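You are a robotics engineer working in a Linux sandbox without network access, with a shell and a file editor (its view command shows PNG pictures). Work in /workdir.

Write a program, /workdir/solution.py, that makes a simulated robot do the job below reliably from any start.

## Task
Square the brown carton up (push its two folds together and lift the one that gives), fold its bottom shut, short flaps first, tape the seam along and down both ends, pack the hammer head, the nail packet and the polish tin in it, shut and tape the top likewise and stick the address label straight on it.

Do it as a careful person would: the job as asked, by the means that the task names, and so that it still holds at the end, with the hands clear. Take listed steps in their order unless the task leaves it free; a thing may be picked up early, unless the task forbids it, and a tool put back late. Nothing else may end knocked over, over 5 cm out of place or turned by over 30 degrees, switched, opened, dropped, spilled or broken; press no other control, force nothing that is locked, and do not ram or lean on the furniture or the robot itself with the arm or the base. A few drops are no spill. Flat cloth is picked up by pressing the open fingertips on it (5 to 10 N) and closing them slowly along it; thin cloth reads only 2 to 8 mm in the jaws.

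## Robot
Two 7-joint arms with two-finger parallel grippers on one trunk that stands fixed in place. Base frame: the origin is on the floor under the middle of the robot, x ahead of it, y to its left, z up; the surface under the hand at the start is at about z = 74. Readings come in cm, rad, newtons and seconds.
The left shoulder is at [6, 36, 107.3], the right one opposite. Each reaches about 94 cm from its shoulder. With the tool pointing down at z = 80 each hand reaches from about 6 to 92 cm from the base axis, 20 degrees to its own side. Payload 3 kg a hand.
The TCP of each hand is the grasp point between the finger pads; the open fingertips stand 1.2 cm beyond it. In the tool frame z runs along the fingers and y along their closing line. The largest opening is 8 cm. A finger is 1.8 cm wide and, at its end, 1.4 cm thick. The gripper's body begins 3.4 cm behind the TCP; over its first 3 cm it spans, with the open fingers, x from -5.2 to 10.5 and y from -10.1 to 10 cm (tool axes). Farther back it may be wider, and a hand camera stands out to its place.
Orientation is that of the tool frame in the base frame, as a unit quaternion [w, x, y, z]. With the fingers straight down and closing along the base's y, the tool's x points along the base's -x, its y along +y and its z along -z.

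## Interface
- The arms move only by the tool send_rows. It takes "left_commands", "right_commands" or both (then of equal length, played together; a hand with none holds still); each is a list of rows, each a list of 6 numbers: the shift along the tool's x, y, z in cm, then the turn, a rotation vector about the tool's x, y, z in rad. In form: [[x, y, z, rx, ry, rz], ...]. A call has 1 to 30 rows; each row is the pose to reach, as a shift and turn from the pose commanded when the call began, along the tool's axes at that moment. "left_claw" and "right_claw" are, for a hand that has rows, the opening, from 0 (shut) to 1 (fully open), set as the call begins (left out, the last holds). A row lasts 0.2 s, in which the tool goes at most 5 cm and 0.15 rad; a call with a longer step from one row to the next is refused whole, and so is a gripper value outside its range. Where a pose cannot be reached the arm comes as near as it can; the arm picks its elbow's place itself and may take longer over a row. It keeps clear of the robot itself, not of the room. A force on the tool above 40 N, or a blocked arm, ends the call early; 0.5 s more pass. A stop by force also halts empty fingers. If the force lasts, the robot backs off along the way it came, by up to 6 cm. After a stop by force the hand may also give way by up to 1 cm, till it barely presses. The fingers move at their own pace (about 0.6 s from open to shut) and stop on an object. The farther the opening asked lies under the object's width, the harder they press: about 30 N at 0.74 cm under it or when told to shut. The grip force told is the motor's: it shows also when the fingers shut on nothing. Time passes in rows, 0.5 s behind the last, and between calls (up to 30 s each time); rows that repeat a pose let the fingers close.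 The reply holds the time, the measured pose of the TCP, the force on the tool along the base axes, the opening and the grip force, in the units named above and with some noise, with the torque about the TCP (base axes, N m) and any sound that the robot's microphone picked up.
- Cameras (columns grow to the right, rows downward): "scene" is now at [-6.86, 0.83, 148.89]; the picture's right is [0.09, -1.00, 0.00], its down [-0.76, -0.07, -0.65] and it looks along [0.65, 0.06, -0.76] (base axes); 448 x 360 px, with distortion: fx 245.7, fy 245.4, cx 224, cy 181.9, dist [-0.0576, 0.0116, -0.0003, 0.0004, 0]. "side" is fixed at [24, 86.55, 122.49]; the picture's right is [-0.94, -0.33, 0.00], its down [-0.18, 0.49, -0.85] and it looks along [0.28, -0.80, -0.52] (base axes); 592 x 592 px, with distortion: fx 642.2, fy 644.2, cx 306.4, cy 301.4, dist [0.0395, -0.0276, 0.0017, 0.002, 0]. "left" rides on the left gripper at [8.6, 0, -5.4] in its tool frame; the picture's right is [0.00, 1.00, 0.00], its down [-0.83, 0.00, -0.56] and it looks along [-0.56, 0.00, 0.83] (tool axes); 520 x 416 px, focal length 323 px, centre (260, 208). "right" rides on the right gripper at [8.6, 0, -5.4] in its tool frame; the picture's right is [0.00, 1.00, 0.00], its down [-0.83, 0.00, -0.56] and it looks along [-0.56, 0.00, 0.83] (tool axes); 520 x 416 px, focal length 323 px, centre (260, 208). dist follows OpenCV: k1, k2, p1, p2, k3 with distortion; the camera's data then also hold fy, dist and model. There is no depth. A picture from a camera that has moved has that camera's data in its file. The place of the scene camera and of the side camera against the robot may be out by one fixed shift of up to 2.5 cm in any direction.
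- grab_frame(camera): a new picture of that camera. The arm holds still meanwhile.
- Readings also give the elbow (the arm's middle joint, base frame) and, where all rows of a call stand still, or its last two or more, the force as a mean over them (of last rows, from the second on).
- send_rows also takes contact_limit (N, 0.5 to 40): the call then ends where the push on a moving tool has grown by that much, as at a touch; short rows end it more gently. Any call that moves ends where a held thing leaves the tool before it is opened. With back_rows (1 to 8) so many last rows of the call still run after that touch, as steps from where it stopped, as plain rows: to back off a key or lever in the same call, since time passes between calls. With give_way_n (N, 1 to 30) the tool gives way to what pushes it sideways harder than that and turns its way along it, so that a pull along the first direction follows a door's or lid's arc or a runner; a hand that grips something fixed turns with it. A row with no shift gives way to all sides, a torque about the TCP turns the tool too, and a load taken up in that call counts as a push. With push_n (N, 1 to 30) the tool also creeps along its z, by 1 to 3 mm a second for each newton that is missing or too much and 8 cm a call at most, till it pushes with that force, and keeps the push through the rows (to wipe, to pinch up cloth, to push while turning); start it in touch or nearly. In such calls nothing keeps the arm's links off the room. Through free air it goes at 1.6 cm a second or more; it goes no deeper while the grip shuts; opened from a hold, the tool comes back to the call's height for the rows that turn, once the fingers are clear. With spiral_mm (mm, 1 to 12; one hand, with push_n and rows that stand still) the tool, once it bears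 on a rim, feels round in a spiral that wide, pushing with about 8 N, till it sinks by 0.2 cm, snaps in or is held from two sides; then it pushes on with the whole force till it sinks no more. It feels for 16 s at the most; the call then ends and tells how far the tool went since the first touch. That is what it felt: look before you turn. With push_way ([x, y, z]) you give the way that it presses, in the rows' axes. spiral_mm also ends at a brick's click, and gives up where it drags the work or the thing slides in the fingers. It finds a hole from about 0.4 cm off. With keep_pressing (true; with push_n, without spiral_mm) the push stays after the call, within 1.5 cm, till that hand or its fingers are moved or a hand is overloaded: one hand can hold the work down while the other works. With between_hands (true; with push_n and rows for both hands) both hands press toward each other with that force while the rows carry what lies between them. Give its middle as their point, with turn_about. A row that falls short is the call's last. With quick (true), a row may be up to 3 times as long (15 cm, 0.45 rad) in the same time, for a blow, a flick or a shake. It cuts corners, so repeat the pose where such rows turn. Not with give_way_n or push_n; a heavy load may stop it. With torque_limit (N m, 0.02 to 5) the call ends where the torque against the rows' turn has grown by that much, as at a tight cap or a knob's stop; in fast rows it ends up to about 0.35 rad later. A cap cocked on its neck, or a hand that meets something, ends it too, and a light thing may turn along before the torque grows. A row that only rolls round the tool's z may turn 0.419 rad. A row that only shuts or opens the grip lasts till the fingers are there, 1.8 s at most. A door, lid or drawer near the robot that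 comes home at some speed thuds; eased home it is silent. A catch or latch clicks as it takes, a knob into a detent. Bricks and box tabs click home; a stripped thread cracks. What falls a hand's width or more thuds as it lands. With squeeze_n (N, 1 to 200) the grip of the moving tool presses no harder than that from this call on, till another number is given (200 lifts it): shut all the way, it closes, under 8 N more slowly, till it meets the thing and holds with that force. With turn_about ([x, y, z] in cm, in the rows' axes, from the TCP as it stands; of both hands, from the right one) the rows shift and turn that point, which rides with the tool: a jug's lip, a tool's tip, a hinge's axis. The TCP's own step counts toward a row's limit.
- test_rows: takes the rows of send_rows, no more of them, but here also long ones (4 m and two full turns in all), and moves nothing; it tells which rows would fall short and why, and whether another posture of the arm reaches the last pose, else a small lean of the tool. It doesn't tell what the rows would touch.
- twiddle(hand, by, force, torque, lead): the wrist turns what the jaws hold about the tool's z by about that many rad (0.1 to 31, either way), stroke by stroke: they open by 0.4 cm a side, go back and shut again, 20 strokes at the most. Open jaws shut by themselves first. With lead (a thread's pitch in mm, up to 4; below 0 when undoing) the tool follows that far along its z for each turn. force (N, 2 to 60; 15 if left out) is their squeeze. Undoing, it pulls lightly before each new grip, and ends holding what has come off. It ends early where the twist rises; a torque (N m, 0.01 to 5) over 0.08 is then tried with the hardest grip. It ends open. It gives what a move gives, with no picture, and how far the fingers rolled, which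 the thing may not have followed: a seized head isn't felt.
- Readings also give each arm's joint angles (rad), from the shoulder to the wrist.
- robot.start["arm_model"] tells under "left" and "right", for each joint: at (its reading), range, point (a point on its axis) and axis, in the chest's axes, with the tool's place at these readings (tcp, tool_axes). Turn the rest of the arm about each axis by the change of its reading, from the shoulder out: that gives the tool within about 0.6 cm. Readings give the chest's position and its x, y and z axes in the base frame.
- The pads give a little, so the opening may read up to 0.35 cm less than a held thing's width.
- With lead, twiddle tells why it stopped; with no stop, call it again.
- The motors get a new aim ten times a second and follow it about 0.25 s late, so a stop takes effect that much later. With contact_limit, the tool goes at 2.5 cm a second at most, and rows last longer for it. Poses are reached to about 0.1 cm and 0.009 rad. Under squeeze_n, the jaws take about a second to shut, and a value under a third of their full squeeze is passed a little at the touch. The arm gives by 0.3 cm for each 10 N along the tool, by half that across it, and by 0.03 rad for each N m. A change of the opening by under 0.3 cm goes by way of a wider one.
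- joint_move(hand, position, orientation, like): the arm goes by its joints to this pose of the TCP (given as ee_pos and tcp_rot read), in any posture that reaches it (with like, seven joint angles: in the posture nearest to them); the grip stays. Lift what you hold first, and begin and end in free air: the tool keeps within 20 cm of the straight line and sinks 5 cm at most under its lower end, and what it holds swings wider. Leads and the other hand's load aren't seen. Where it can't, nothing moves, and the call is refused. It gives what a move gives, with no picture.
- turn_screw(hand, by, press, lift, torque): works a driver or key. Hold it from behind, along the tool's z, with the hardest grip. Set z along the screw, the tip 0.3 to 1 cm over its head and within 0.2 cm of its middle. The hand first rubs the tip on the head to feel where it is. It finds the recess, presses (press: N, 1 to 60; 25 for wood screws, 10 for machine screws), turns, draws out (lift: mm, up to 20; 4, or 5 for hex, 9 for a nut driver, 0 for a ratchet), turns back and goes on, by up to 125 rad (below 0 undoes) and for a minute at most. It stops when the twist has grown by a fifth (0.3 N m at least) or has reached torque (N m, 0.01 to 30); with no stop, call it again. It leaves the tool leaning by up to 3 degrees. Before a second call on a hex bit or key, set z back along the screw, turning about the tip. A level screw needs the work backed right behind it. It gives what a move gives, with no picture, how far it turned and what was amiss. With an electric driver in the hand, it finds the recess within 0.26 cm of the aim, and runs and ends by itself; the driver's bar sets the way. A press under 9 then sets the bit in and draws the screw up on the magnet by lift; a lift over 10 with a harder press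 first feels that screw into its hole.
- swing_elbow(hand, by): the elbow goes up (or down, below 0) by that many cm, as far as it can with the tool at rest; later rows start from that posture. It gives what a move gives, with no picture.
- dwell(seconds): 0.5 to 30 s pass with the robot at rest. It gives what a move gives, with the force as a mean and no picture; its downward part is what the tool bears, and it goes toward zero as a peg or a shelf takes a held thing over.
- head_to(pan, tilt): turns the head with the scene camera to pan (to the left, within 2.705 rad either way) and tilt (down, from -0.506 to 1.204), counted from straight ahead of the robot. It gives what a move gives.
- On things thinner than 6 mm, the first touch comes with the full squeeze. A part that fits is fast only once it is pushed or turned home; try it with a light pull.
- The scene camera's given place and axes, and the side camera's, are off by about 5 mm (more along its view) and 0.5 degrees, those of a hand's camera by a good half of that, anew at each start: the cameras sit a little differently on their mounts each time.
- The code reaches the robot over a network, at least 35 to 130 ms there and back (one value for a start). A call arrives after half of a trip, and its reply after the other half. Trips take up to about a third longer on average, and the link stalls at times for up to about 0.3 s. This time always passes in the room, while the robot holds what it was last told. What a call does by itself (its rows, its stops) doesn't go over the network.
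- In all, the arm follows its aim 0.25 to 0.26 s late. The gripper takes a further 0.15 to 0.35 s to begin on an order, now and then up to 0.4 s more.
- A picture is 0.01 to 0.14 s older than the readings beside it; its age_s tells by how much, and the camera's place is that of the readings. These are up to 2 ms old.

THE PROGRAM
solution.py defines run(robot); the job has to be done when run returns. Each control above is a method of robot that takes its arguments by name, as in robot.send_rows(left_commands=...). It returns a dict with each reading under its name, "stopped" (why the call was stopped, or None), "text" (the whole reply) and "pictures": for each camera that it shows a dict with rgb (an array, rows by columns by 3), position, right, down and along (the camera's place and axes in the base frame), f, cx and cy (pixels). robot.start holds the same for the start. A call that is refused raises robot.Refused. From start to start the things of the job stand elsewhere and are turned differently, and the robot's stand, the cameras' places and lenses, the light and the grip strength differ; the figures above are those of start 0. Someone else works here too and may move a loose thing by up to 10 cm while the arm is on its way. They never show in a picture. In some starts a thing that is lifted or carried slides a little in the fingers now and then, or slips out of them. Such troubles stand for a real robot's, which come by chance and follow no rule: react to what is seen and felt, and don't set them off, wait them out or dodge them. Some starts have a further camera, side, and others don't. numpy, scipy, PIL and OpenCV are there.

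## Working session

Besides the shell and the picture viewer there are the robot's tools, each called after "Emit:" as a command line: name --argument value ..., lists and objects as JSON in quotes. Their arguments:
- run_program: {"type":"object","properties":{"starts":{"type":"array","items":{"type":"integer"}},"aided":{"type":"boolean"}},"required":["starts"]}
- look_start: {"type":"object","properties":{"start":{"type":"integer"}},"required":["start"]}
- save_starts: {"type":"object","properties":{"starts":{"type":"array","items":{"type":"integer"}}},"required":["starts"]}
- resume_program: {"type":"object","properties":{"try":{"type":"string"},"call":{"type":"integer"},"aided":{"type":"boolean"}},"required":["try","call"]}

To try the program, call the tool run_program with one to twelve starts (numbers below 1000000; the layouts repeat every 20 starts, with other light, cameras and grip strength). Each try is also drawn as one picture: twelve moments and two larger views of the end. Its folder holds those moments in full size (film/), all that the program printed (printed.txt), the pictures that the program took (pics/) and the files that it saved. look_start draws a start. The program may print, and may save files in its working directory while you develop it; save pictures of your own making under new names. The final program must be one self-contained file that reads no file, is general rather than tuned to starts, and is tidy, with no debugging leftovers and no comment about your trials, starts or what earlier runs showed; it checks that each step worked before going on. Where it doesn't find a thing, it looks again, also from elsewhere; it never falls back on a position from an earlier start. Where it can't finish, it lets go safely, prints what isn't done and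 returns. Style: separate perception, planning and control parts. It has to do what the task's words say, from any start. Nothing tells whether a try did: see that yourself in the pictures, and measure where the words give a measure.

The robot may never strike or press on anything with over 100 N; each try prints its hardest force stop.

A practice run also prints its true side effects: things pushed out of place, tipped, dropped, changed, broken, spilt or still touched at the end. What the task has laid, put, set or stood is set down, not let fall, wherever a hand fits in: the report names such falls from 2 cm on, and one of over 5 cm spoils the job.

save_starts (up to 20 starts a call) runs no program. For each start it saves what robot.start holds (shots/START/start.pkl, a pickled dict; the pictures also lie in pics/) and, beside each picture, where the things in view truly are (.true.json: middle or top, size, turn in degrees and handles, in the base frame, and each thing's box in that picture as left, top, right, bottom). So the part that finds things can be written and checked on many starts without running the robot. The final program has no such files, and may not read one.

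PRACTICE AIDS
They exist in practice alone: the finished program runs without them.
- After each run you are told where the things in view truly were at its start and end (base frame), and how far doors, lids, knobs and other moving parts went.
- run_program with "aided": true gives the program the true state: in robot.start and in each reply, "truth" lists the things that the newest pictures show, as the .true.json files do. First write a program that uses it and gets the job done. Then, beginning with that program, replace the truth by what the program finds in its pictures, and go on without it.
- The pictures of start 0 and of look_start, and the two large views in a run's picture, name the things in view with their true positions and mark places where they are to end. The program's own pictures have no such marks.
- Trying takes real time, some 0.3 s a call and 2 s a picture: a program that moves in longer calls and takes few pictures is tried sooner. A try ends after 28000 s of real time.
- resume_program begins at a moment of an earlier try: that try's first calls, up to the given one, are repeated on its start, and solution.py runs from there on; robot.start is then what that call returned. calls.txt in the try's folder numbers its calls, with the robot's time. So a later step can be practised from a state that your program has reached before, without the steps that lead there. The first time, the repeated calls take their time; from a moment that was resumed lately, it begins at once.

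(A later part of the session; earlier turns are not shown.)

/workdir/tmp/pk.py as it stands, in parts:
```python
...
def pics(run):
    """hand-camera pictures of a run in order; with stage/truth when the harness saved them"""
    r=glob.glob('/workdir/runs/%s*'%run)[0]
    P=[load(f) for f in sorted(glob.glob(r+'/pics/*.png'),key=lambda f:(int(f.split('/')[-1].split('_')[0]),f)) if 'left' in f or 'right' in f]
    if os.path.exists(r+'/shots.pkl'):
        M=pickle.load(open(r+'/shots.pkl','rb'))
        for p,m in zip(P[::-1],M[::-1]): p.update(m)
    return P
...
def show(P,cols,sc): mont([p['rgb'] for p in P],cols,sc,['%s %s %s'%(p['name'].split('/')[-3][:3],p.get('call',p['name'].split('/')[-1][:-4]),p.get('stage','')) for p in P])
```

```bash
cd /workdir && head -5 runs/080_start236/calls.txt; grep -n "" runs/080_start236/calls.txt | sed -n 285,345p | cut -c1-200; echo; grep -n "" runs/080_start235/calls.txt | sed -n 280,340p | cut -c1-200; ls runs/080_start236/pics | tail -70 | tr '\n' ' '
```

```text
1 2.5 s send_rows
2 2.6 s grab_frame
3 2.8 s grab_frame
4 4.6 s send_rows
5 4.7 s grab_frame
285:285 835.6 s grab_frame
286:286 837.4 s send_rows
287:287 837.5 s grab_frame
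288:288 837.7 s grab_frame
289:289 840.7 s send_rows
290:290 840.8 s grab_frame
291:291 841.0 s grab_frame
292:292 844.0 s send_rows
293:293 844.1 s grab_frame
294:294 844.2 s grab_frame
295:295 849.5 s send_rows
296:296 849.6 s grab_frame
297:297 849.7 s grab_frame
298:298 852.2 s send_rows
299:299 852.3 s grab_frame
300:300 852.4 s grab_frame
301:301 855.5 s send_rows
302:302 855.6 s grab_frame
303:303 855.7 s grab_frame
304:304 862.8 s send_rows
305:305 862.9 s grab_frame
306:306 868.0 s send_rows
307:307 868.1 s grab_frame
308:308 868.2 s grab_frame
309:309 870.0 s send_rows
310:310 870.2 s grab_frame
311:311 870.3 s grab_frame
312:312 873.4 s send_rows
313:313 873.5 s grab_frame
314:314 873.6 s grab_frame
315:315 876.6 s send_rows
316:316 876.7 s grab_frame
317:317 876.9 s grab_frame
318:318 882.1 s send_rows
319:319 882.3 s grab_frame
320:320 882.4 s grab_frame
321:321 884.8 s send_rows
322:322 885.0 s grab_frame
323:323 885.1 s grab_frame
324:324 888.1 s send_rows
325:325 888.2 s grab_frame
326:326 888.3 s grab_frame
327:327 892.4 s send_rows
328:328 896.0 s send_rows
329:329 896.9 s joint_move
330:330 897.0 s grab_frame
331:331 897.1 s grab_frame
332:332 906.2 s send_rows
333:333 909.9 s send_rows
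334:334 910.0 s grab_frame
335:335 913.8 s send_rows
336:336 914.0 s grab_frame
337:337 919.0 s send_rows
338:338 919.2 s grab_frame
339:339 919.3 s grab_frame
340:340 921.1 s send_rows
341:341 921.3 s grab_frame
342:342 921.4 s grab_frame
343:343 924.4 s send_rows
344:344 924.5 s grab_frame
345:345 924.7 s grab_frame

280:280 815.4 s grab_frame
281:281 822.1 s send_rows
282:282 825.1 s send_rows
283:283 825.3 s grab_frame
284:284 825.4 s grab_frame
285:285 827.2 s send_rows
286:286 827.3 s grab_frame
287:287 827.5 s grab_frame
288:288 830.5 s send_rows
289:289 830.7 s grab_frame
290:290 830.8 s grab_frame
291:291 833.8 s send_rows
292:292 834.0 s grab_frame
293:293 834.1 s grab_frame
294:294 836.8 s send_rows
295:295 839.2 s send_rows
296:296 842.0 s joint_move
297:297 842.1 s grab_frame
298:298 842.2 s grab_frame
299:299 849.8 s send_rows
300:300 855.2 s send_rows
301:301 856.0 s send_rows
302:302 857.6 s send_rows
303:303 861.1 s send_rows
304:304 864.7 s send_rows
305:305 867.4 s joint_move
306:306 867.6 s grab_frame
307:307 867.7 s grab_frame
308:308 876.6 s send_rows
309:309 882.4 s send_rows
310:310 883.2 s send_rows
311:311 884.8 s send_rows
312:312 888.2 s send_rows
313:313 891.9 s send_rows
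314:314 894.9 s joint_move
315:315 895.0 s grab_frame
316:316 895.2 s grab_frame
317:317 904.0 s send_rows
318:318 909.2 s send_rows
319:319 910.0 s send_rows
320:320 911.7 s send_rows
321:321 915.2 s send_rows
322:322 918.9 s send_rows
323:323 921.3 s joint_move
324:324 921.4 s grab_frame
325:325 921.5 s grab_frame
326:326 930.7 s send_rows
327:327 936.6 s send_rows
328:328 937.4 s send_rows
329:329 939.0 s send_rows
330:330 942.6 s send_rows
331:331 946.2 s send_rows
332:332 949.2 s joint_move
333:333 949.3 s grab_frame
334:334 949.5 s grab_frame
335:335 960.9 s send_rows
336:336 966.5 s send_rows
337:337 967.3 s send_rows
338:338 968.9 s send_rows
435_right.json 435_right.png 438_left.json 438_left.png 440_right.json 440_right.png 442_left.json 442_left.png 443_right.json 443_right.png 446_left.json 446_left.png 447_right.json 447_right.png 449_left.json 449_left.png 450_right.json 450_right.png 452_left.json 452_left.png 453_right.json 453_right.png 455_left.json 455_left.png 456_right.json 456_right.png 458_left.json 458_left.png 459_right.json 459_right.png 461_left.json 461_left.png 462_right.json 462_right.png 467_left.json 467_left.png 468_right.json 468_right.png 471_left.json 471_left.png 473_right.json 473_right.png 476_left.json 476_left.png 477_right.json 477_right.png 479_left.json 479_left.png 480_right.json 480_right.png 482_left.json 482_left.png 483_right.json 483_right.png 485_left.json 485_left.png 486_right.json 486_right.png 488_left.json 488_left.png 489_right.json 489_right.png 491_left.json 491_left.png 492_right.json 492_right.png 494_left.json 494_left.png 495_right.json 495_right.png 
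```

```bash
cd /workdir && grep -n "" runs/080_start236/calls.txt | sed -n 255,286p | cut -d: -f2 | tr '\n' ';'; echo; echo; sed -n 245,282p runs/080_start235/calls.txt | tr '\n' ';'; echo; cat tmp/pk.py; cat tmp/i1.py; sed -n 1,84p src/dev.py
```

```text
255 743.4 s joint_move;256 743.5 s grab_frame;257 743.7 s grab_frame;258 753.2 s send_rows;259 758.4 s send_rows;260 769.1 s dwell;261 773.3 s send_rows;262 775.5 s send_rows;263 776.4 s joint_move;264 776.5 s grab_frame;265 776.6 s grab_frame;266 793.4 s send_rows;267 793.5 s grab_frame;268 795.7 s send_rows;269 798.3 s send_rows;270 800.3 s send_rows;271 804.3 s send_rows;272 806.7 s send_rows;273 808.3 s send_rows;274 813.0 s send_rows;275 813.8 s joint_move;276 813.9 s grab_frame;277 814.0 s grab_frame;278 822.7 s send_rows;279 826.3 s send_rows;280 826.4 s grab_frame;281 830.8 s send_rows;282 830.9 s grab_frame;283 835.4 s send_rows;284 835.5 s grab_frame;285 835.6 s grab_frame;286 837.4 s send_rows;

245 746.7 s grab_frame;246 752.1 s send_rows;247 757.3 s send_rows;248 757.4 s grab_frame;249 764.1 s send_rows;250 767.1 s send_rows;251 767.2 s grab_frame;252 767.4 s grab_frame;253 769.2 s send_rows;254 769.3 s grab_frame;255 769.5 s grab_frame;256 772.5 s send_rows;257 772.6 s grab_frame;258 772.8 s grab_frame;259 775.8 s send_rows;260 776.0 s grab_frame;261 776.1 s grab_frame;262 781.1 s send_rows;263 786.0 s send_rows;264 786.1 s grab_frame;265 792.9 s send_rows;266 796.0 s send_rows;267 796.1 s grab_frame;268 796.2 s grab_frame;269 798.1 s send_rows;270 798.2 s grab_frame;271 798.3 s grab_frame;272 801.4 s send_rows;273 801.5 s grab_frame;274 801.6 s grab_frame;275 804.7 s send_rows;276 804.8 s grab_frame;277 804.9 s grab_frame;278 810.0 s send_rows;279 815.2 s send_rows;280 815.4 s grab_frame;281 822.1 s send_rows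;282 825.1 s send_rows;
import pickle,glob,cv2,numpy as np,sys,json,os
def load(f):
    d=json.load(open(f[:-4]+'.json')); d={k:np.array(v) if isinstance(v,list) else v for k,v in d.items()}; d['rgb']=cv2.imread(f)[...,::-1].copy(); d['name']=f; d['cam']=f[:-4].split('_')[-1]; return d
def pics(run):
    """hand-camera pictures of a run in order; with stage/truth when the harness saved them"""
    r=glob.glob('/workdir/runs/%s*'%run)[0]
    P=[load(f) for f in sorted(glob.glob(r+'/pics/*.png'),key=lambda f:(int(f.split('/')[-1].split('_')[0]),f)) if 'left' in f or 'right' in f]
    if os.path.exists(r+'/shots.pkl'):
        M=pickle.load(open(r+'/shots.pkl','rb'))
        for p,m in zip(P[::-1],M[::-1]): p.update(m)
    return P
def mont(ims,cols,sc=1,names=None,out='/workdir/tmp/m.png'):
    h=max(i.shape[0] for i in ims); w=max(i.shape[1] for i in ims); T=[]
    for k,i in enumerate(ims):
        t=np.zeros((h,w,3),np.uint8); t[:i.shape[0],:i.shape[1]]=i[...,::-1] if i.ndim==3 else i[...,None]
        t=cv2.resize(t,None,fx=sc,fy=sc,interpolation=cv2.INTER_CUBIC if sc>1 else cv2.INTER_AREA)
        if names: cv2.putText(t,names[k],(3,14),0,0.45,(0,255,255),1)
        T.append(t)
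    while len(T)%cols: T.append(T[0]*0)
    cv2.imwrite(out,np.vstack([np.hstack(T[i:i+cols]) for i in range(0,len(T),cols)]))
def show(P,cols,sc): mont([p['rgb'] for p in P],cols,sc,['%s %s %s'%(p['name'].split('/')[-3][:3],p.get('call',p['name'].split('/')[-1][:-4]),p.get('stage','')) for p in P])
exec(open('/workdir/tmp/lib.py').read())
S=pickle.load(open('/workdir/shots/5/start.pkl','rb'))
class R: start=S
def job_for(run,n=10):
    j=Job(R); P=pics(run); V=[View.of(p['cam'],p) for p in P[:n]]; j.cameras=Cameras(V,74.); D=[j.cameras.develop(v) for v in V]; j.table=find_table(D,74.)
    for t in (LEAFLET,FEEDER,GUN): j.find(t,D)
    return j,P
class Planned(Exception): pass
def verdict(j,thing):
    if j.grasp(thing): return 'g'
    def drag(t,plan): raise Planned(plan())
    j.drag=drag
    try: j.clear_away([i for i in ITEMS if i in j.places],j.site.origin[None],j.carton.bulk)
    except Planned as p: return p.args[0]
    except Trouble: return None
if __name__=='__main__':
    j,P=job_for("077_start205",16); j.site=Frame(vec(51.9,16,74),14); j.carton=Carton(j.site,(-97,-93,0),UPRIGHT)
    j.places[PACKET]=Frame(vec(54.9,52.4,74),142); j.places[HAMMER]=Frame(vec(72.3,39.9,74),-172); j.rests[HAMMER]=Frame(vec(73,32,74),-160)
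    j.find(HAMMER,[j.cameras.develop(View.of('left',[p for p in P if '241_left' in p['name']][0]))],14)
    print({t.name:fs(f) for t,f in j.places.items()})
    t=time.time(); r=verdict(j,HAMMER); print(r and (r[0],r[1][0],tilt_and_yaw(r[1][1]),r[2]),time.time()-t)


# ---------------- dev harness (not part of the final file) ----------------
import pickle, base64, time, traceback, zlib
np.set_printoptions(precision=1, suppress=True, linewidth=200)
RANGE = np.array([[-2.9, -1.76, -2.9, 0.07, -2.9, -0.6, -3.6], [2.9, 1.76, 2.9, 3.07, 2.9, 3.1, 2.1]])
THINGS = {t.name: t for t in (HAMMER, PACKET, TIN, GUN, FEEDER, LABEL, LEAFLET, FLAT)}
def fs(f): return 'None' if f is None else '(%.1f,%.1f,%.1f)' % (*f.origin[:2], f.yaw)
class Tap:
    def __init__(s, robot, calls=0):
        s.r = robot; s.start = dict(robot.start); s.start.setdefault('pictures', {}); s.start.setdefault('arm_model', ARM_MODEL); s.Refused = robot.Refused; s.calls = calls; s.stage = '-'; s.f = open('log.txt', 'w')
        s.truth = {}; s.shots = []; s.now = {}; s.job = None
    def log(s, *a): print(*a, file=s.f, flush=True)
    def __getattr__(s, name):
        fn = getattr(s.r, name)
        def call(**k):
            s.calls += 1
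            try: rep = fn(**k)
            except Exception as e: s.log(s.calls, s.stage, name, 'REFUSED', e); raise
            if name == 'grab_frame':
                T = rep.get('truth') or []; T = T['things'] if isinstance(T, dict) else T
                s.now = {t['name']: t for t in T}; s.truth.update(s.now)
                s.shots.append(dict(call=s.calls, stage=s.stage, truth=s.now, state=pack_state(s.job))); pickle.dump(s.shots, open('shots.pkl', 'wb'))
                s.log(s.calls, s.stage, 'picture', k['camera']); return rep
            if 'left_ee_pos' not in rep: return rep
            notes = [l[:150] for l in rep['text'].split('\n') if not l.startswith(('time_s', 'left_', 'right_', 'chest', 'head pan', 'stops so far')) and 'joints allow' not in l]
            o = ''; K = s.job.carton.frame if s.job.carton else Frame(vec(0, 0, 74))
            for h in SIDE:
                if name == 'send_rows' and h + '_commands' not in k and np.linalg.norm(rep[h + '_ft_force']) < 2.5: continue
                q = np.array(rep[h + '_joint angles']); m = np.minimum(q - RANGE[0], RANGE[1] - q)
                o += ' %s%s F%s T%.2f w%.2f%s' % (h[0].upper(), K.to_local(rep[h + '_ee_pos']), K.axes.T @ rep[h + '_ft_force'], np.linalg.norm(rep[h + '_ft_torque']), rep[h + '_grip_width'], ' LIM%s' % q if m.min() < 0.12 else ' q%s e%s' % (q, np.array(rep[h + '_elbow'])) if JOINTS and h == 'right' else '')
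            s.log(s.calls, s.stage, name[:4], ''.join(x[0] for x in ('push_n', 'contact_limit') if x in k), o.replace('[ ', '[').replace('  ', ' '), rep['stopped'] or '', notes or '')
            return rep
        return call
    def angles(s):
        return ' '.join(sorted('%s=%.0f' % (''.join(w[0] for w in n.split()[2:]), t['now']) for n, t in s.truth.items() if 'now' in t))
    def true_carton(s):
        T = s.now
        for p, q in (('brown carton', 'brown carton back wall'), ('brown carton left wall', 'brown carton right wall')):
            if p in T and q in T:
                a, b = vec(*T[p]['centre']), vec(*T[q]['centre']); return '(%.1f,%.1f,%.1f)' % (*((a + b) / 2)[:2], wrap(bearing(a - b) + (90 if p == 'brown carton' else 0) + 45, 180) - 45)
def pack_state(j):
    f = lambda F: F and (F.origin.tolist(), float(F.yaw))
    if j.cameras is None: return None
    return dict(mounts={h: m.tolist() for h, m in j.cameras.mounts.items()}, colour={h: m.tolist() for h, m in j.cameras.table_colour.items()}, table=None if j.table is None else j.table.tolist(), site=f(j.site),
                places={t.name: f(F) for t, F in j.places.items() if t not in FALLEN}, rests={t.name: f(F) for t, F in j.rests.items()}, carton=j.carton and (f(j.carton.frame), [float(b) for b in j.carton.bends], j.carton.stance and j.carton.stance.middle))
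def unpack_state(j, S):
    f = lambda F: F and Frame(vec(*F[0]), F[1])
    j.cameras = Cameras.__new__(Cameras); j.cameras.mounts = {h: vec(*m) for h, m in S['mounts'].items()}; j.cameras.table_colour = {h: np.float32(m) for h, m in S['colour'].items()}
    j.table = S['table'] and np.float32(S['table']); j.site = f(S['site']); j.places = {THINGS[n]: f(F) for n, F in S['places'].items()}; j.rests = {THINGS[n]: f(F) for n, F in S.get('rests', {}).items()}
    c = S['carton']; j.carton = c and Carton(f(c[0]), tuple(c[1]), {None: None, BOTTOM_UP.middle: BOTTOM_UP, UPRIGHT.middle: UPRIGHT}[c[2]])
class DevHands(Hands):
    def move(s, *a, **k):
        s.ROWS_PER_CALL = FILM[1] if s.robot.stage in FILM[0] and 'limits' not in k else 30
        return super().move(*a, **k)
    def _rows(s, hand, poses):
        if s.ROWS_PER_CALL < 30 and s.robot.calls != getattr(s, 'filmed', 0): s.robot.grab_frame(camera=FILM[2]); s.filmed = s.robot.calls
        return super()._rows(hand, poses)
    def _paths(s, ways, *a):
        paths = super()._paths(ways, *a); n = len(next(iter(paths.values()))); worst = 99; room = 99
        fixed = Obstacles([p for t, F in s.job.places.items() if t in (LEAFLET, FEEDER) for p in F.place(t.bulk)])
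        for k in sorted(set(range(0, n, 3)) | {n - 1}):
            P = {h: paths[h][k] if h in paths else s.aim[h] for h in SIDE}
            if np.linalg.norm(P['left'][0] - P['right'][0]) < 40:
                worst = min(worst, Obstacles([P['left'][0] + b @ P['left'][1].T for b in hand_boxes(s.width('left'))]).clearance(hand_points(P['right'], s.width('right'))))
            for h in paths: room = min(room, fixed.clearance(hand_points(P[h], s.width(h))))
        if worst < 3 or room < 1.5: s.robot.log('      near: hands %.1f fixed %.1f' % (worst, room))
        return paths
class DevJob(Job):
    def find(s, thing, views, reach=None):
        r = super().find(thing, views, reach); T = [t for n, t in s.tap.truth.items() if n.endswith(thing.name)]
        s.tap.log('   found', thing.name, fs(r), [(t['centre'], t['yaw'], t.get('tilt')) for t in T] if thing is not FLAT else ''); return r
    def persist(s, name, step):
        def logged(f):
            def g():
                try: return f()
                except Trouble as trouble:
                    s.tap.log('   TROUBLE', str(trouble)[:200], [f.name for f in traceback.extract_tb(trouble.__traceback__)][1:]); print('call', s.tap.calls, end=' '); s.troubles += 1
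                    if s.troubles >= TRIES: print(name, str(trouble)[:200]); raise StopIteration
                    raise
            return g
        s.recover = logged(lambda: Job.recover(s)); return super().persist(name, logged(step))
    troubles = 0
    def look_for_gun(s):
```

```bash
cd /workdir && sed -n 1,330p src/d_planning.py
```

```text
# ======================================================================================================
# Planning: poses in the carton's frame, unless a function says otherwise
# ======================================================================================================

LYING_PLACE, STANDING_PLACE = vec(0, -3, 0), vec(4, -3, 0)      # from where the carton lay flat
HEADROOM, CARRY_HEIGHT = 9.0, 15.0
# Viewpoints for both hands: x, y from the middle, z, heading, tilt.
SURVEY = ((42, 26, 46, 0, 0), (48, 22, 46, 0, 12), (44, 30, 42, 55, 36), (66, 28, 45, 105, 25))
SECOND_SURVEY = ((44, 46, 44, 10, 14), (62, 42, 46, 20, 22), (40, 21, 50, 25, 22))
PACKING = {HAMMER: (3.5, 2.7, 0), PACKET: (3.3, -2.0, 0), TIN: (-4.0, -0.5, 180)}   # x, y and yaw of the hand


def viewpoint(eye, heading, tilt):
    """Pose that puts the hand's camera at eye, looking toward a heading at a tilt from the vertical."""
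    axes = rot(EZ, heading) @ rot(EY, CAMERA_TILT - tilt) @ upright()
    return np.asarray(eye, float) - axes @ CAMERA_AT, axes


def survey_poses(x, aside, z, heading, tilt):
    return {hand: viewpoint((x, side * aside, z), -side * heading, tilt) for hand, side in SIDE.items()}


def lookout_frame(site):
    return Frame(np.maximum(site.origin, (47, -np.inf, 0)))


def lookout_poses():
    """Two views from opposite corners that show all four walls."""
    return {hand: viewpoint(eye, bearing(-eye), 42) for hand, eye in (('left', vec(-9, 24, 37)), ('right', vec(13, -24, 37)))}


def end_viewpoints(stance):
    """The left hand's view of the far end and the right hand's view of the near end."""
    eyes = {hand: vec(21 * side, 17 * side, stance.top + 19) for hand, side in SIDE.items()}
    return {hand: viewpoint(eyes[hand], bearing(END * SIDE[hand] * EX - eyes[hand]), tilt)
            for hand, tilt in (('left', 22), ('right', 36))}


def easiest_yaw(hand, pose):
    """The yaw at which the wrist is in the middle of its range, for a pose's place and tilt (base frame)."""
    tilt = np.linalg.norm(tilt_and_yaw(pose[1])[0])
    return bearing(pose[0] - SHOULDER[hand]) - SIDE[hand] * np.interp(tilt, (20, 55), (43, -10))


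def wrist_turn(hand, pose):
    return wrap(tilt_and_yaw(pose[1])[1] - easiest_yaw(hand, pose))


def travel_way(hand, start, goal, height):
    """Poses (base frame) up to a height, across with the wrist turning within its range, and down to the goal."""
    ends = [vec(*pose[0][:2], max(pose[0][2], height)) for pose in (start, goal)]
    tilts = [tilt_and_yaw(pose[1])[0] for pose in (start, goal)]
    yaws = [easiest_yaw(hand, pose) + wrist_turn(hand, pose) for pose in (start, goal)]

    def blend(pair, share):
        return pair[0] + (pair[1] - pair[0]) * share

    return [(blend(ends, t), rot(blend(tilts, t), 1.0) @ upright(blend(yaws, t))) for t in (0, 1 / 3, 2 / 3, 1)] + [goal]


# ---- squaring up

OPENING = np.array([
    # wall angle, tilt of the lower wall, its shift, left lean, right lean, how far the fold lies up the right fingers, squeeze
    (7, 0, 0, 8, -4, 0.5, 0.72),
    (14, 0, 0, 8, -2, 0.6, 0.6),
    (24, 0, 0, 8, 0, 0.7, 0.28),
    (30, 0, 0, 8, 0, 0.75, 0.22),
    (32, 0, -7, 8, 0, 0.75, 0.2),
    (50, 0, -10, 25, 0, 0.75, 0.15),
    (65, 0, -10, 45, 0, 0.9, 0.1),
    (80, 0, -10, 48, 0, 2, 0.1),
    (100, 18, -10, 60, 0, 2, 0.1),
    (134, 38.4, -10, 73, 13, 2, 0.1)])
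FOLD_GIVE = 0.042       # cm that each hand and fold give for a newton
EASING = np.array([OPENING[-1], (101, 16, -10, 65, 5, 2, 0), (85, 10, -10, 60, 0, 2, 0)])


def fold_grip(gap, lift=0.0):
    """Fingertips at the flat carton's two folds, a gap from each."""
    return {'left': tip_at((0, FLAT_HALF + gap, 0.42 + lift), lean(-EY, 8, True), TIP_HALF),
            'right': tip_at((0, -FLAT_HALF - gap, 0.35 + lift), lean(EY, -4, False), -TIP_HALF)}


def opening_poses(angle, tilt, shift, left_lean, right_lean, lag, squeeze):
    rise = angle - tilt
    along, normal = vec(0, -cos(rise), sin(rise)), vec(0, sin(rise), cos(rise))
    lower_fold = vec(0, FLAT_HALF - LENGTH + shift, 0.38)
    left_fold, right_fold = lower_fold + LENGTH * vec(0, cos(tilt), sin(tilt)), lower_fold + WIDTH * along
    raised = 2 * TIP_HALF * sin(min(left_lean, 48)) - np.interp(angle, (7, 24), (0.22, 0.05))
    on_wall = max((raised - CARD * cos(rise)) / sin(rise), 0) * along + CARD * normal
    return {'left': tip_at(left_fold + vec(0, on_wall[1] - squeeze, raised), lean(-EY, left_lean, True), TIP_HALF),
            'right': tip_at(right_fold + vec(0, squeeze - CARD * sin(rise), 0), lean(EY, right_lean, False),
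                            -TIP_HALF, TIP_REACH - lag)}


def reopening_keys(angle, middle):
    """The keys for a carton that lies part open, with its middle at some y."""
    first = vec(*[np.interp(angle, OPENING[:, 0], column) for column in OPENING.T])
    first[2] = middle - WIDTH / 2 * (1 - cos(angle))
    return np.vstack([first, OPENING[OPENING[:, 0] > angle + 3]])


def opening_way(keys):
    moments = []
    for first, second in zip(keys, keys[1:]):
        count = int(max(np.abs(second - first)[[0, 2, 3]] / (2, 1, 4))) + 1
        moments += [opening_poses(*key) for key in np.linspace(first, second, count + 1)[1:]]
    return together(*moments)


# ---- turning the carton over between the hands

def standing_grip(share, gap):
    """Fingertips on the short walls, from the carton's middle, at a share of the quarter turn that stands it up."""
    turn = rot(EY, 90 * share)
    return {hand: tip_at(turn @ vec(-1.8, side * (END + gap), 2.2), turn @ rot(EY, -43) @ lean(-side * EY, 58, True), TIP_HALF)
            for hand, side in SIDE.items()}


def overturning_grip(share, gap):
    """Fingertips on the long walls, from the carton's middle, at a share of the half turn; they roll to stay off the table."""
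    turn, tilt = rot(EY, 180 * share), np.interp(share, (0, 0.2, 0.8, 1), (36, 72, 108, 128))
    edge = TIP_HALF * np.sign(tilt - 90)
    return {hand: tip_at(turn @ vec(0, side * (FLANK + gap), -1.3 - edge), turn @ lean(-side * EY, tilt, False), edge)
            for hand, side in SIDE.items()}


def held_at(frame, grip):
    return {hand: frame.pose(pose) for hand, pose in grip.items()}


def flap_pinch(height):
    """The left hand astride the long flap on its side."""
    return vec(0, WIDTH / 2 + CARD / 2, BOTTOM_UP.long_hinge + height), upright()


# ---- folding flaps; reach is the contact's distance from the hinge

def on_flap(hinge, outward, angle, reach, axes, corners, face=1):
    """Pose in which the foremost of some fingertip corners (tool frame) touches a flap's outer (1) or inner (-1) face."""
    along, normal = flap_axes(outward, angle)
    corners = np.asarray(corners, float) @ axes.T
    depth = (CARD if face > 0 else 0) - face * (face * corners @ normal).min()
    return hinge + along * (reach - corners.mean(axis=0) @ along) + normal * depth, axes


TIP_EDGES = ((TIP_HALF, 0, TIP_REACH), (-TIP_HALF, 0, TIP_REACH))


def short_flap_poses(stance, angle, reach):
    """Each open hand folds a short flap with its inner finger: the bottom's with the seam across, the top's with it ahead."""
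    poses = {}
    for hand, side in SIDE.items():
        outward, camera, tilt = (side * EX, side * EY, 5) if stance is UPRIGHT else (-side * EX, -EY, 15)
        axes = tool_axes(-outward * sin(tilt) - EZ * cos(tilt), camera)
        inner_tip = [(0, -np.sign(axes[:, 1] @ outward) * y, TIP_REACH) for y in (FULL_OPENING / 2, FULL_OPENING / 2 + FINGER)]
        poses[hand] = on_flap(outward * LENGTH / 2 + EZ * stance.short_hinge, outward, angle, reach, axes, inner_tip)
    return poses


def long_hinge(stance, side, x=0.0):
    return vec(x, side * WIDTH / 2, stance.long_hinge)


def long_flap_poses(stance, angle, reach):
    """Both hands fold the long flaps near the far end, which leaves room for the left hand to straddle the seam."""
    return {hand: on_flap(long_hinge(stance, side, x), side * EY, angle, reach, lean(-side * EY, tilt, False), TIP_EDGES)
            for hand, side, x, tilt in (('left', 1, 2, 30), ('right', -1, 7.5, 45))}


def splaying_poses(angle, reach):
    tilt = np.interp(angle, (-120, -30), (10, 25))
    return {hand: on_flap(long_hinge(UPRIGHT, side), side * EY, angle, reach, lean(-side * EY, tilt, False), TIP_EDGES, -1)
            for hand, side in SIDE.items()}


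def raising_poses(angle, reach):
    """The fingers wedge themselves under the spread flaps' edges and lean over as these rise."""
    tilt, upper_side = np.interp(angle, (-85, -40), (32, 55)), [(TIP_HALF, 0, TIP_REACH), (TIP_HALF, 0, TIP_REACH - 2)]
    return {hand: on_flap(long_hinge(UPRIGHT, side), side * EY, angle, reach, lean(-side * EY, tilt, True), upper_side)
            for hand, side in SIDE.items()}


def holding_pose(height):
    """The open left hand reaches over its spread flap, with a finger on each short top flap."""
    return tip_at((0, 3.6, UPRIGHT.short_hinge + height), lean(-EY, 18, False), TIP_HALF)


FOLDING_DRIFT = (0, 0.6, 0), -3.5    # folding the long flaps takes the empty carton back from this shift and turn
STRADDLE_OPENING = 6.4


def straddling_pose(stance, angle, reach):
    """The left hand folds its flap with the outer finger, so that the other finger comes down across the seam."""
    return on_flap(long_hinge(stance, 1, -7), EY, angle, reach, lean(EX, 6, False), [(TIP_HALF, STRADDLE_OPENING / 2, TIP_REACH)])


def steadying_way(stance):
    """The left hand goes from astride the seam to a place on the lid beside the tape's way."""
    beside = tip_at((0, 5.6, stance.top), lean(-EY, 58, True), -TIP_HALF)
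    astride = straddling_pose(stance, 90, 3.8)
    return ([shifted(astride, by) for by in ((0, 0, 2), (0, 6, 2))]
            + [shifted(beside, by) for by in ((-6, 2, 2.5), (0, 0, 1.5), (0, 0, 0.4))])


# ---- taping

HANGING = np.column_stack([-EZ, EX, -EY])       # the gun's axes at tilt 0
FAR_TILT, TOP_TILT, EDGE_TILT, NEAR_TILT = 0.0, -5.0, -48.0, -68.0
TAPE_PRESSURE, MOST_GIVE, MOST_TWIST = 4.9, 1.0, 27.0
SLIDE = 0.022           # cm that the gun slides along its handle for each degree by which it is twisted in the fingers


@dataclass(frozen=True)
class Seat:
    """How the gun sits in the fingers: how far it has slid out of them, and how far the hand is turned on past it."""
    slid: float = 0.0
    twist: float = 0.0

    def lever(self, tilt):
        """From the TCP to the roller; at tilt 0 the gun hangs straight down, and above 0 its handle leans toward +x."""
        return rot(EY, tilt) @ HANGING @ (ROLLER + self.slid * EX - GUN_GRIP[0])

    def pose(self, x, z, tilt, y=0.0):
        """The hand's pose that puts the roller at (x, y, z)."""
        return vec(x, y, z) - self.lever(tilt), rot(EY, tilt + self.twist) @ HANGING @ GUN_GRIP[1]

    def roller(self, pose):
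        """The (x, z, tilt) of the roller for a pose of the hand."""
        tilt = -bearing(pose[1][[0, 2], 1]) - self.twist
        return *(pose[0] + self.lever(tilt))[[0, 2]], tilt


def roller_give(tilt):
    """How far (cm per N) the roller gives to an end wall: the wrist twists under the gun's lever."""
    return 0.03 + 0.12 * cos(tilt + 10) ** 2


def leg_end(stance):
    """Height at which the tape begins and ends; the two seams' legs do not meet."""
    return stance.top - 4.4


def taping_keys(stance):
    """The roller's way in outline, as (x, z, tilt, y): in from the right, to the far end, over the top, to the near end, out."""
    x, top, low = END + ROLLER_RADIUS, stance.top, leg_end(stance)
    return [(3, top + 4, -10, -26), (x + 1.2, top + 4, FAR_TILT, -12), (x + 1.2, top + 2, FAR_TILT), (x + 1.2, low, FAR_TILT),
            (x, top + 1, TOP_TILT), (5, top + 1, TOP_TILT), (-END, top + 1, EDGE_TILT),
            (-x - 0.8, top, NEAR_TILT), (-x, low, NEAR_TILT), (-x - 1, low, -35),
            (-x - 2.5, low, -35), (-x - 2.5, top + 3, -30), (4, top + 4, -20, -4)]


def cutting_key(wall, z, tilt):
    """The gun tipped up on the near wall, with whichever of roller and blade is foremost on it."""
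    return wall - max(ROLLER_RADIUS, 2.55 * cos(tilt) + 1.05 * sin(tilt)), z, tilt


# ---- labelling

LABEL_PLACE = vec(0, 3.7, UPRIGHT.top)
LABEL_PITCH, LABEL_ASIDE = 42.0, 1.2


def label_axes(pitch):
    """The left hand holding the label's end from behind and from the left, the label pointing along +x and down by a pitch."""
    return rot(EY, pitch) @ tool_axes(EX * cos(50) - EY * sin(50), -EY * cos(50) - EX * sin(50))


def label_scoop():
    """In the feeder's frame: the open fingers around the label's end, and the shut ones with that end bent up."""
    along, normal = rot(EY, LABEL_PITCH) @ EX, rot(EY, LABEL_PITCH) @ EZ
    held = vec(LABEL_ON_FEEDER - 1.5, LABEL_ASIDE, FEEDER_TOP) - 2.86 * along
    return (held - 1.2 * normal + 0.65 * along, label_axes(LABEL_PITCH)), (held, label_axes(LABEL_PITCH))


def label_laying_pose(behind, above):
    """The left hand, behind and above the place of the label's far end."""
    return LABEL_PLACE + vec(4.5 - behind, LABEL_ASIDE, above), label_axes(45)


def label_pinning_pose(height):
    return tip_at(LABEL_PLACE + vec(3.1, -1.2, height), lean(EY, 25, False), TIP_HALF)


# ---- keeping clear

AMPLE_ROOM = 2.5
DRAG_OPENING = 0.6
# The hand is always rolled a little, so that one finger bears; two would jam.
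DRAG_TILTS = ((7, 0, 0), (-7, 0, 0), (7, 16, 0), (-7, 30, 0), (25, 0, 0), (-25, 0, 0),
              (7, -30, 0), (40, 0, 0), (-40, 0, 0), (7, 50, 0), (-7, -50, 0))


def cloud(parts, spacing=1.4):
    """Points that fill the upright boxes around some parts."""
    return np.vstack([box(*[np.linspace(low, high, 2 + int((high - low) / spacing))
                            for low, high in zip(part.min(axis=0), part.max(axis=0))])
                      for part in parts])


def hand_points(pose, opening):
    return pose[0] + cloud(hand_boxes(opening)) @ pose[1].T


def thinned(points):
    return np.unique(np.round(points / 0.7), axis=0) * 0.7


class Obstacles:
    """Tells how far points keep from some parts."""

    def __init__(self, parts):
        self.faces = [np.unique(ConvexHull(part).equations.round(4), axis=0) for part in parts]

    def distances(self, points):
        nearest = np.full(points.shape[:-1], np.inf)
        for faces in self.faces:
            nearest = np.minimum(nearest, (points @ faces[:, :3].T + faces[:, 3]).max(axis=-1))
        return nearest

    def clearance(self, points):
        return self.distances(points).min()


def ease(arm, frames, way, obstacles):
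    """For each frame, how easy a way given in it is for an arm's joints and its wrist: 1 is ample, below 0 it is impossible."""
    room, wrists = arm.rehearse(frames, way)
```

```bash
cd /workdir && sed -n 330,572p src/d_planning.py; sed -n 95,158p src/a_geometry.py
```

```text
    room, wrists = arm.rehearse(frames, way)
    gap = np.minimum(obstacles.distances(wrists), wrists[..., 2] - TABLE_HEIGHT).min(axis=0) - Arm.WRIST_RADIUS
    return np.minimum(room / 0.25, gap / AMPLE_ROOM)


def inside_table(table, point):
    return cv2.pointPolygonTest(table, tuple(map(float, point[:2])), True)


class Work:
    """A part of the job in its own frame: the hands' ways, the space that they and their loads pass, the carton's footprint."""

    def __init__(self, moves, loads, footprint):
        self.ways = [(hand, [lookout_poses()[hand], (vec(0, 18 * SIDE[hand], 28), upright()), shifted(way[0], 10 * EZ), *way])
                     for move in moves for hand, way in move.items()]
        points = np.vstack([hand_points(pose, 5) for move in moves for way in move.values()
                            for pose in filled_in(way, 3.0, 0.2)] + loads)
        self.space = thinned(points[(points[:, 2] < 9.5) | (points[:, 0] > 10 + 0.5 * points[:, 2])])
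        self.low_space = self.space[self.space[:, 2] < 7]
        self.footprint = footprint

    def room(self, frame, obstacles, table):
        support = min(inside_table(table, corner) for corner in frame.to_base(self.footprint))
        return min(obstacles.clearance(frame.to_base(self.space)), support + 1)

    def best_frame(self, arms, obstacles, table, yaws, cost):
        """Where the work has most room on the table and in the joints, less cost(frame), and that room (1 is ample)."""
        frames = [Frame(vec(x, y, TABLE_HEIGHT), yaw) for x in range(36, 66, 3) for y in range(-6, 22, 3) for yaw in yaws]
        for refined in (False, True):
            room = np.minimum([self.room(frame, obstacles, table) / AMPLE_ROOM for frame in frames], 1)
            frames, room = zip(*[pair for pair in zip(frames, room) if pair[1] > room.max() - 1])
            reach = np.minimum(np.min([ease(arms[hand], frames, way, obstacles) for hand, way in self.ways], axis=0), 1.5)
            k = np.argmax(np.minimum(room, reach) + 0.2 * (room + reach) - [cost(frame) for frame in frames])
            if refined:
                return frames[k], min(room[k], reach[k])
            frames = [Frame(frames[k].origin + (x, y, 0), frames[k].yaw + turn)
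                      for x, y, turn in box(range(-2, 3), range(-2, 3), (-2.5, 0, 2.5))]


def squaring_work():
    """From the flat carton to its short bottom flaps."""
    lying, standing = Frame(LYING_PLACE + FLANK * EZ), Frame(STANDING_PLACE + BOTTOM_UP.middle * EZ)
    moves = [together(fold_grip(1.1), *[opening_poses(*key) for key in OPENING]),
             together(held_at(lying, standing_grip(0, 2)), held_at(standing, standing_grip(1, 1.5))),
             together(*[held_at(Frame(STANDING_PLACE, -90), short_flap_poses(BOTTOM_UP, *key))
                        for key in ((-15, 5.5), (90, 3.3), (165, 3.2))])]
    tube = box((-TUBE_HALF, TUBE_HALF + STANDING_PLACE[0]), (-END - 3, END - 3), (0, 10))
    return Work(moves, [cloud(FLAT.parts), cloud([tube, tube * (0.8, 1, 0.5) + (0, -5, 2)])], box((-7, 11.5), (-17, 17), (0,)))


def seam_work():
    """From the long bottom flaps to the label."""
    moves, loads = [], []
    gun = (cloud(GUN.bulk) - GUN_GRIP[0]) @ GUN_GRIP[1]
    for stance in (BOTTOM_UP, UPRIGHT):
        folding = together(*[long_flap_poses(stance, *key) for key in ((-45, 6), (93, 4))])
        taping = [Seat().pose(*key) for key in taping_keys(stance)]
        folding['left'] += [long_flap_poses(stance, -10, 8)['left'], straddling_pose(stance, -10, 8), *steadying_way(stance)]
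        moves += [folding, {'right': taping}]
        loads += [position + gun @ axes.T for position, axes in taping]
    overturning = ((BOTTOM_UP.middle, 0, 1.5), (17.5, 0, 0), (17.5, 0.2, 0), (17, 0.5, 0), (16, 0.8, 0), (15, 1, 0),
                   (UPRIGHT.middle, 1, 1))
    moves += [together(*[held_at(Frame(height * EZ), overturning_grip(*key)) for height, *key in overturning]),
              together(*[splaying_poses(*key) for key in ((10, 6), (-50, 4.2), (-110, 4.2), (-155, 4.2))]),
              together(*[raising_poses(*key) for key in ((SPREAD[0], 8), (SPREAD[0], 6.4), (-50, 6), (10, 5.5))]),
              together(*[short_flap_poses(UPRIGHT, *key) for key in ((-15, 5.5), (30, 4.5), (90, 3.3), (140, 3.2))]),
              {'left': [label_laying_pose(5.9, 8), label_laying_pose(7.8, 3.5)]}]
    loads += [cloud([box((-END, END), (-FLANK - 3, FLANK + 3), (0, 3)), box((-END, END), (-FLANK - FLAP, FLANK + FLAP), (5, 9))])]
    return Work(moves, loads, box((-END, END), (-FLANK, FLANK), (0,)))


def plan_slide(start, goal, fixed, loose, table):
    """Frames that take the flat carton to a goal: straight, or by way of a place with room to turn it."""
    outline = cloud([box((-TUBE_HALF, TUBE_HALF), (y,), (1,)) for y in (-FLAT_HALF, FLAT_HALF)]
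                    + [box((x,), (-FLAT_HALF, FLAT_HALF), (1,)) for x in (-TUBE_HALF, TUBE_HALF)])
    hindrances = ((10, Obstacles(fixed)), (1, Obstacles(loose)))

    def frames(stops):
        return [first.toward(second, share) for first, second in zip(stops, stops[1:])
                for share in np.linspace(0, 1, 2 + int(first.gap(second) + abs(second.yaw - first.yaw) / 3))[1:]]

    def hardship(frame):
        cramped = sum(weight * max(0, 2 - obstacles.clearance(frame.to_base(outline))) ** 2 for weight, obstacles in hindrances)
        return 0.05 + max(0, 6 - inside_table(table, frame.origin)) ** 2 + cramped

    turning_places = [goal.origin + (x, y, 0) for x in range(-6, 9, 2) for y in range(-8, 9, 2)]
    detours = [frames([start, Frame(place, start.yaw), Frame(place, goal.yaw), goal]) for place in turning_places]
    way = min([frames([start, goal])] + detours, key=lambda way: sum(map(hardship, way)))
    return way, np.vstack([frame.to_base(cloud(FLAT.parts, 2.0)) for frame in way])


def sliding_poses(turn, height):
    """Both hands on the flat carton, placed so that they keep side by side while it turns."""
    line = BASE.moved(turn=turn / 2)
    return {hand: line.pose(tip_at((0, side * 9, height), upright(-side * 90))) for hand, side in SIDE.items()}


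def grasp_width(thing):
    return thing.size[1] if thing in ITEMS else GUN_HANDLE


def grasp_opening(thing):
    return min(grasp_width(thing) + 2.4, FULL_OPENING)


def overlooking(thing, pose, height):
    """The pose from which a hand sees a thing before it goes down to a pose."""
    return pose[0] + height * EZ, pose[1] if thing in ITEMS else upright(tilt_and_yaw(pose[1])[1])


def plan_grasps(thing, places, obstacles, arms, spare=0.0):
    """For each place of a thing, the hand and its pose (base frame) for lifting it there with room to spare (cm), or None."""
    turns, pose = range(0, 360, 30 if thing is TIN else 180), (vec(0, 0, thing.size[2] - 0.4), upright())
    if thing not in ITEMS:
        turns, pose, arms = (0,), GUN_GRIP if thing is GUN else FLIPPED_GRIP, {'right': arms['right']}
    frames, points = [place.moved(turn=turn) for place in places for turn in turns], hand_points(pose, grasp_opening(thing))
    room = np.array([obstacles.clearance(frame.to_base(points)) for frame in frames])
    options = [[] for _ in places]
    for hand, arm in arms.items():
        reach = ease(arm, frames, [shifted(pose, 16 * EZ), pose], obstacles)
        for k in np.flatnonzero((room > 0.5 + spare) & (reach > 0.35 + 0.3 * spare)):
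            merit = min(room[k], 1.5) + 0.5 * min(reach[k], 2) + 0.01 * SIDE[hand] * frames[k].origin[1]
            options[k // len(turns)].append((merit, hand, frames[k].pose(pose)))
    return [max(found, key=lambda option: option[0])[1:] if found else None for found in options]


def fingertips_down(axes):
    """The pose in which the lowest part of the nearly shut fingertips is at the origin."""
    corners = box((-TIP_HALF, TIP_HALF), (-FINGER - DRAG_OPENING / 2, FINGER + DRAG_OPENING / 2), (TIP_REACH,)) @ axes.T
    return -corners[corners[:, 2] < corners[:, 2].min() + 0.01].mean(axis=0), axes


def top_points(thing, place, obstacles):
    """Points on a thing's top, first those near its middle that leave room for the fingertips."""
    points = box((0, -0.33, 0.33), (0, -0.25, 0.25), (1,)) * thing.size if thing in ITEMS else thing.size[None] * EZ
    room = np.minimum(obstacles.distances(place.to_base(points)), 2.8)
    return points[np.argsort(0.1 * np.abs(points).sum(axis=1) - room)]


class Dragging:
    """Finds ways of moving a thing with the fingertips at points of its frame: the hand, its pose (base frame), the shift."""

    def __init__(self, thing, place, obstacles, arms, *points):
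        self.thing, self.place, self.obstacles, self.arms, self.holds = thing, place, obstacles, arms, []
        for point in points:
            if len(self.holds) < 12:
                self.holds += [hold[1:] for hold in sorted(self._holds_at(point), key=lambda hold: hold[0])]

    def to_where(self, table, good):
        """The shortest way to a place that good(places) accepts, or None."""
        body = self.place.to_base(cloud(self.thing.bulk))
        needed = min(self.obstacles.clearance(body), 1.0) - 0.05
        shifts = [distance * vec(cos(heading), sin(heading), 0)
                  for distance in (*range(3, 27, 2), 29, 33) for heading in range(0, 360, 15)]
        shifts = [shift for shift in shifts
                  if inside_table(table, self.place.origin + shift) > 5 and self._room(body, shift) > needed]
        places = [Frame(self.place.origin + shift, self.place.yaw) for shift in shifts]
        return self.by(itertools.compress(shifts, good(places))) if places else None

    def by(self, shifts):
        """The way for the first of some shifts that a hand can make, or None."""
        for shift, (hand, pose, room) in itertools.product(shifts, self.holds):
            if (self._room(hand_points(pose, DRAG_OPENING), shift) > room - 0.05
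                    and ease(self.arms[hand], [BASE], [pose, shifted(pose, shift)], self.obstacles)[0] > 0.35):
                return hand, pose, shift
        return None

    def _holds_at(self, point):
        """The ways of putting the fingertips at a point, each as its awkwardness, the hand, its pose and its room."""
        frames = [self.place.moved(point, turn) for turn in range(0, 360, 30)]
        itself = Obstacles(self.place.place(self.thing.bulk))
        for hand, tilt in itertools.product(self.arms, DRAG_TILTS):
            pose = fingertips_down(rot(tilt, 1.0) @ upright())
            for frame, easy in zip(frames, ease(self.arms[hand], frames, [shifted(pose, 14 * EZ), pose], self.obstacles)):
                points = hand_points(frame.pose(pose), DRAG_OPENING)
                needed = np.interp(np.linalg.norm(points - frame.origin, axis=1), (3, 6), (-0.3, 1.0))
                room = min(self.obstacles.clearance(points), points[:, 2].min() - TABLE_HEIGHT, 0.75)
                if easy > 0.35 and room > 0.35 and np.all(itself.distances(points) > needed):
                    facing = (self.thing is GUN) * 2 * cos(frame.yaw - self.place.yaw)
                    yield np.linalg.norm(tilt) / 30 - min(easy, 2) - 10 * room + facing, hand, frame.pose(pose), room

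    def _room(self, points, shift):
        shares = np.linspace(0, 1, 2 + int(np.linalg.norm(shift) / 2))
        return min(self.obstacles.clearance(points + share * shift) for share in shares)


def plan_freeing(posture, place, obstacles, table, arms):
    """A drag that takes a dropped gun to where a hand can lift it or else out into the open. None if there is no such drag."""
    def room(frame):
        return min(obstacles.clearance(frame.to_base(body)), inside_table(table, frame.origin) - 5)

    body, dragging = cloud(posture.bulk, 2.5), Dragging(posture, place, obstacles, arms, posture.size[2] * EZ)
    wishes = [lambda places: plan_grasps(posture, places, obstacles, arms, 0.9)] if posture in FLAT_POSTURES else []
    wishes += [lambda places, wanted=wanted: [room(frame) > wanted for frame in places]
               for wanted in (8, 5, 2) if room(place) < wanted - 1.5]
    return next(filter(None, (dragging.to_where(table, wish) for wish in wishes)), None)


def plan_toppling(posture, place, obstacles, table, arms):
    """A rising push against the tape that tips the gun off its edge, onto its plate if there is room on that side. Or None."""
    def push(side):
        lying = place.to_base(cloud(posture.bulk) @ rot(EX, 90 * side) + vec(0, 2.5 * side, 3))
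        if inside_table(table, place.to_base(11 * side * EY)) < 0 or obstacles.clearance(lying) < 1:
            return None
        beside = vec(0, -5.5 * side, posture.size[2] - 3)
        return Dragging(posture, place, obstacles, arms, beside).by([place.axes @ (0, 8.5 * side, 3.6)])

    to_plate = np.sign(posture.others[0][:, 1].mean())
    return push(to_plate) or push(-to_plate)


def plan_turning(posture, place, obstacles, table, arms):
    """A push against the handle or the nose that turns a gun which lies flat, if possible toward an easier grasp. Or None."""
    def push(side, end):
        turned, tangent = place.moved(turn=40 * side), side * np.cross(EZ, unit(end))
        if inside_table(table, turned.origin) < 4 or obstacles.clearance(turned.to_base(cloud(posture.bulk))) < 0:
            return None
        return Dragging(posture, place, obstacles, arms, end - 5 * tangent + EZ).by([place.axes @ (14 * tangent - 3 * unit(end))])

    ends = [part.mean(axis=0) * (1, 1, 0) + x * EX for part, x in ((posture.parts[0], -4), (posture.others[-1], 1.5))]
    easier = -np.sign(wrist_turn('right', place.pose(FLIPPED_GRIP)))
    return next(filter(None, (push(side, end) for side in (easier, -easier) for end in ends)), None)


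def laying_way():
    """In the frame where the gun is to lie: the hand that it hangs from sets its nose on the table and lays it on its plate."""
    return [(vec(14.7 - 4 * cos(pitch), GUN_GRIP[0][1], 0) + rot(EY, pitch) @ vec(-23.5, 0, 3.1) + 4.5 * sin(pitch) * EZ,
             lean(EX, np.interp(pitch, (0, 50), (20, 50)), True)) for pitch in range(80, -1, -8)]


def plan_laying(near, obstacles, table, arms):
    """A frame near another, where the right hand can lay the hanging gun down and take it up again, or None."""
    way, body = laying_way(), cloud(GUN.bulk, 2.5)
    space = thinned(np.vstack([1.2 * body, *[hand_points(pose, 4) for pose in way[::5]]]))
    frames = [near.moved((x, y, 0), turn) for x, y, turn in box(range(-16, 17, 4), range(-16, 17, 4), range(-180, 180, 30))]
    frames = [frame for frame in frames
              if inside_table(table, frame.origin) > 9 and inside_table(table, frame.to_base(ROLLER)) > 6
              and obstacles.clearance(frame.to_base(space)) > 1.5]
    if frames:
        graspable = np.array([grasp is not None for grasp in plan_grasps(GUN, frames, obstacles, arms, 0.9)])
        reachable = ease(arms['right'], frames, [shifted(way[0], 18 * EZ), *way], obstacles) > 0.8
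        frames = list(itertools.compress(frames, graspable & reachable))
    return min(frames, key=lambda frame: frame.gap(near) + 0.1 * abs(frame.yaw - near.yaw), default=None)


def between(first, second, share):
    turn = Rotation.from_rotvec(share * rotation_between(first[1], second[1])).as_matrix()
    return first[0] + (second[0] - first[0]) * share, first[1] @ turn


def steps_needed(first, second, step, swing):
    """The number of steps from one pose to another, if none is longer than a step (cm) or a swing (rad)."""
    distance, turn = np.linalg.norm(second[0] - first[0]), np.linalg.norm(rotation_between(first[1], second[1]))
    return int(np.ceil(max(distance / step, turn / swing) - 1e-6))


def filled_in(way, step, swing):
    return way[:1] + [between(*pair, share) for pair in zip(way, way[1:])
                      for share in np.linspace(0, 1, 1 + steps_needed(*pair, step, swing))[1:]]


def together(*moments):
    """Each hand's list of poses, from moments that give a pose by hand."""
    return {hand: [moment[hand] for moment in moments] for hand in moments[0]}


@dataclass(frozen=True, eq=False)
class Frame:
    """A place and a turn about the vertical."""
    origin: np.ndarray
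    yaw: float = 0.0

    @property
    def axes(self):
        c, s = cos(self.yaw), sin(self.yaw)
        return np.array([[c, -s, 0], [s, c, 0], [0, 0, 1]])

    def to_base(self, points):
        return self.origin + np.asarray(points, float) @ self.axes.T

    def to_local(self, points):
        return (np.asarray(points, float) - self.origin) @ self.axes

    def pose(self, local):
        return self.to_base(local[0]), self.axes @ local[1]

    def local_pose(self, pose):
        return self.to_local(pose[0]), self.axes.T @ pose[1]

    def place(self, parts):
        return [self.to_base(part) for part in parts]

    def moved(self, by=(0, 0, 0), turn=0.0):
        return Frame(self.to_base(by), self.yaw + turn)

    def toward(self, other, share):
        return Frame(self.origin + (other.origin - self.origin) * share, self.yaw + (other.yaw - self.yaw) * share)

    def nearest_turn(self, other, period):
        """This frame, turned by whole periods to come nearest to another."""
        return Frame(self.origin, other.yaw + wrap(self.yaw - other.yaw, period))

    def gap(self, other):
        return np.linalg.norm((other.origin - self.origin)[:2])


BASE = Frame(np.zeros(3))
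```

```bash
cd /workdir && python -c "
exec(open('tmp/pk.py').read())
P=pics('080_start235'); N=[p['name'].split('/')[-1][:-4] for p in P]; print(N[-62:])
Q=[p for p in P if np.linalg.norm(p['position'][:2]-[30,36])<16 and p['position'][2]<112]; print([(p['name'].split('/')[-1][:-4],np.round(p['position'],1).tolist()) for p in Q]); show(Q[-8:],4,0.6)
"
```

```text
['166_right', '211_right', '215_left', '216_right', '219_left', '220_right', '223_left', '224_right', '237_left', '238_right', '246_left', '247_right', '250_right', '263_left', '265_left', '266_right', '270_right', '273_left', '274_right', '276_left', '277_right', '279_left', '280_right', '282_left', '283_right', '286_right', '290_left', '291_right', '293_left', '294_right', '296_left', '297_right', '299_left', '300_right', '303_right', '306_left', '307_right', '309_left', '310_right', '312_left', '313_right', '315_left', '316_right', '320_right', '323_left', '324_right', '326_left', '327_right', '329_left', '330_right', '332_left', '333_right', '337_left', '338_right', '347_left', '348_right', '356_left', '357_right', '366_left', '367_right', '375_left', '376_right']
[('000_left', [44.6, 35.9, 106.5]), ('017_right', [44.8, 33.8, 96.5]), ('029_right', [36.5, 31.6, 96.3]), ('050_right', [25.9, 26.2, 96.6]), ('061_right', [25.3, 29.9, 96.6]), ('066_left', [39.8, 25.9, 110.9]), ('077_left', [39.9, 25.9, 111.1]), ('082_left', [39.9, 26.0, 111.1]), ('106_left', [40.0, 26.0, 111.1]), ('119_left', [39.9, 26.0, 111.1]), ('135_left', [40.1, 25.9, 111.0]), ('147_left', [39.0, 32.0, 111.0]), ('215_left', [38.9, 32.0, 111.2]), ('223_left', [38.9, 31.8, 111.1]), ('237_left', [38.9, 32.0, 111.2]), ('246_left', [39.0, 31.9, 111.1]), ('250_right', [34.9, 36.4, 95.2]), ('265_left', [39.1, 32.1, 111.0]), ('270_right', [37.4, 37.0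, 95.0]), ('286_right', [37.2, 37.2, 94.8]), ('303_right', [37.2, 36.9, 95.1]), ('320_right', [37.2, 37.0, 94.9]), ('337_left', [39.0, 32.0, 111.1]), ('347_left', [38.8, 32.0, 111.2]), ('356_left', [39.3, 31.9, 111.0]), ('366_left', [38.9, 32.1, 111.0]), ('375_left', [39.2, 32.0, 111.1])]
```

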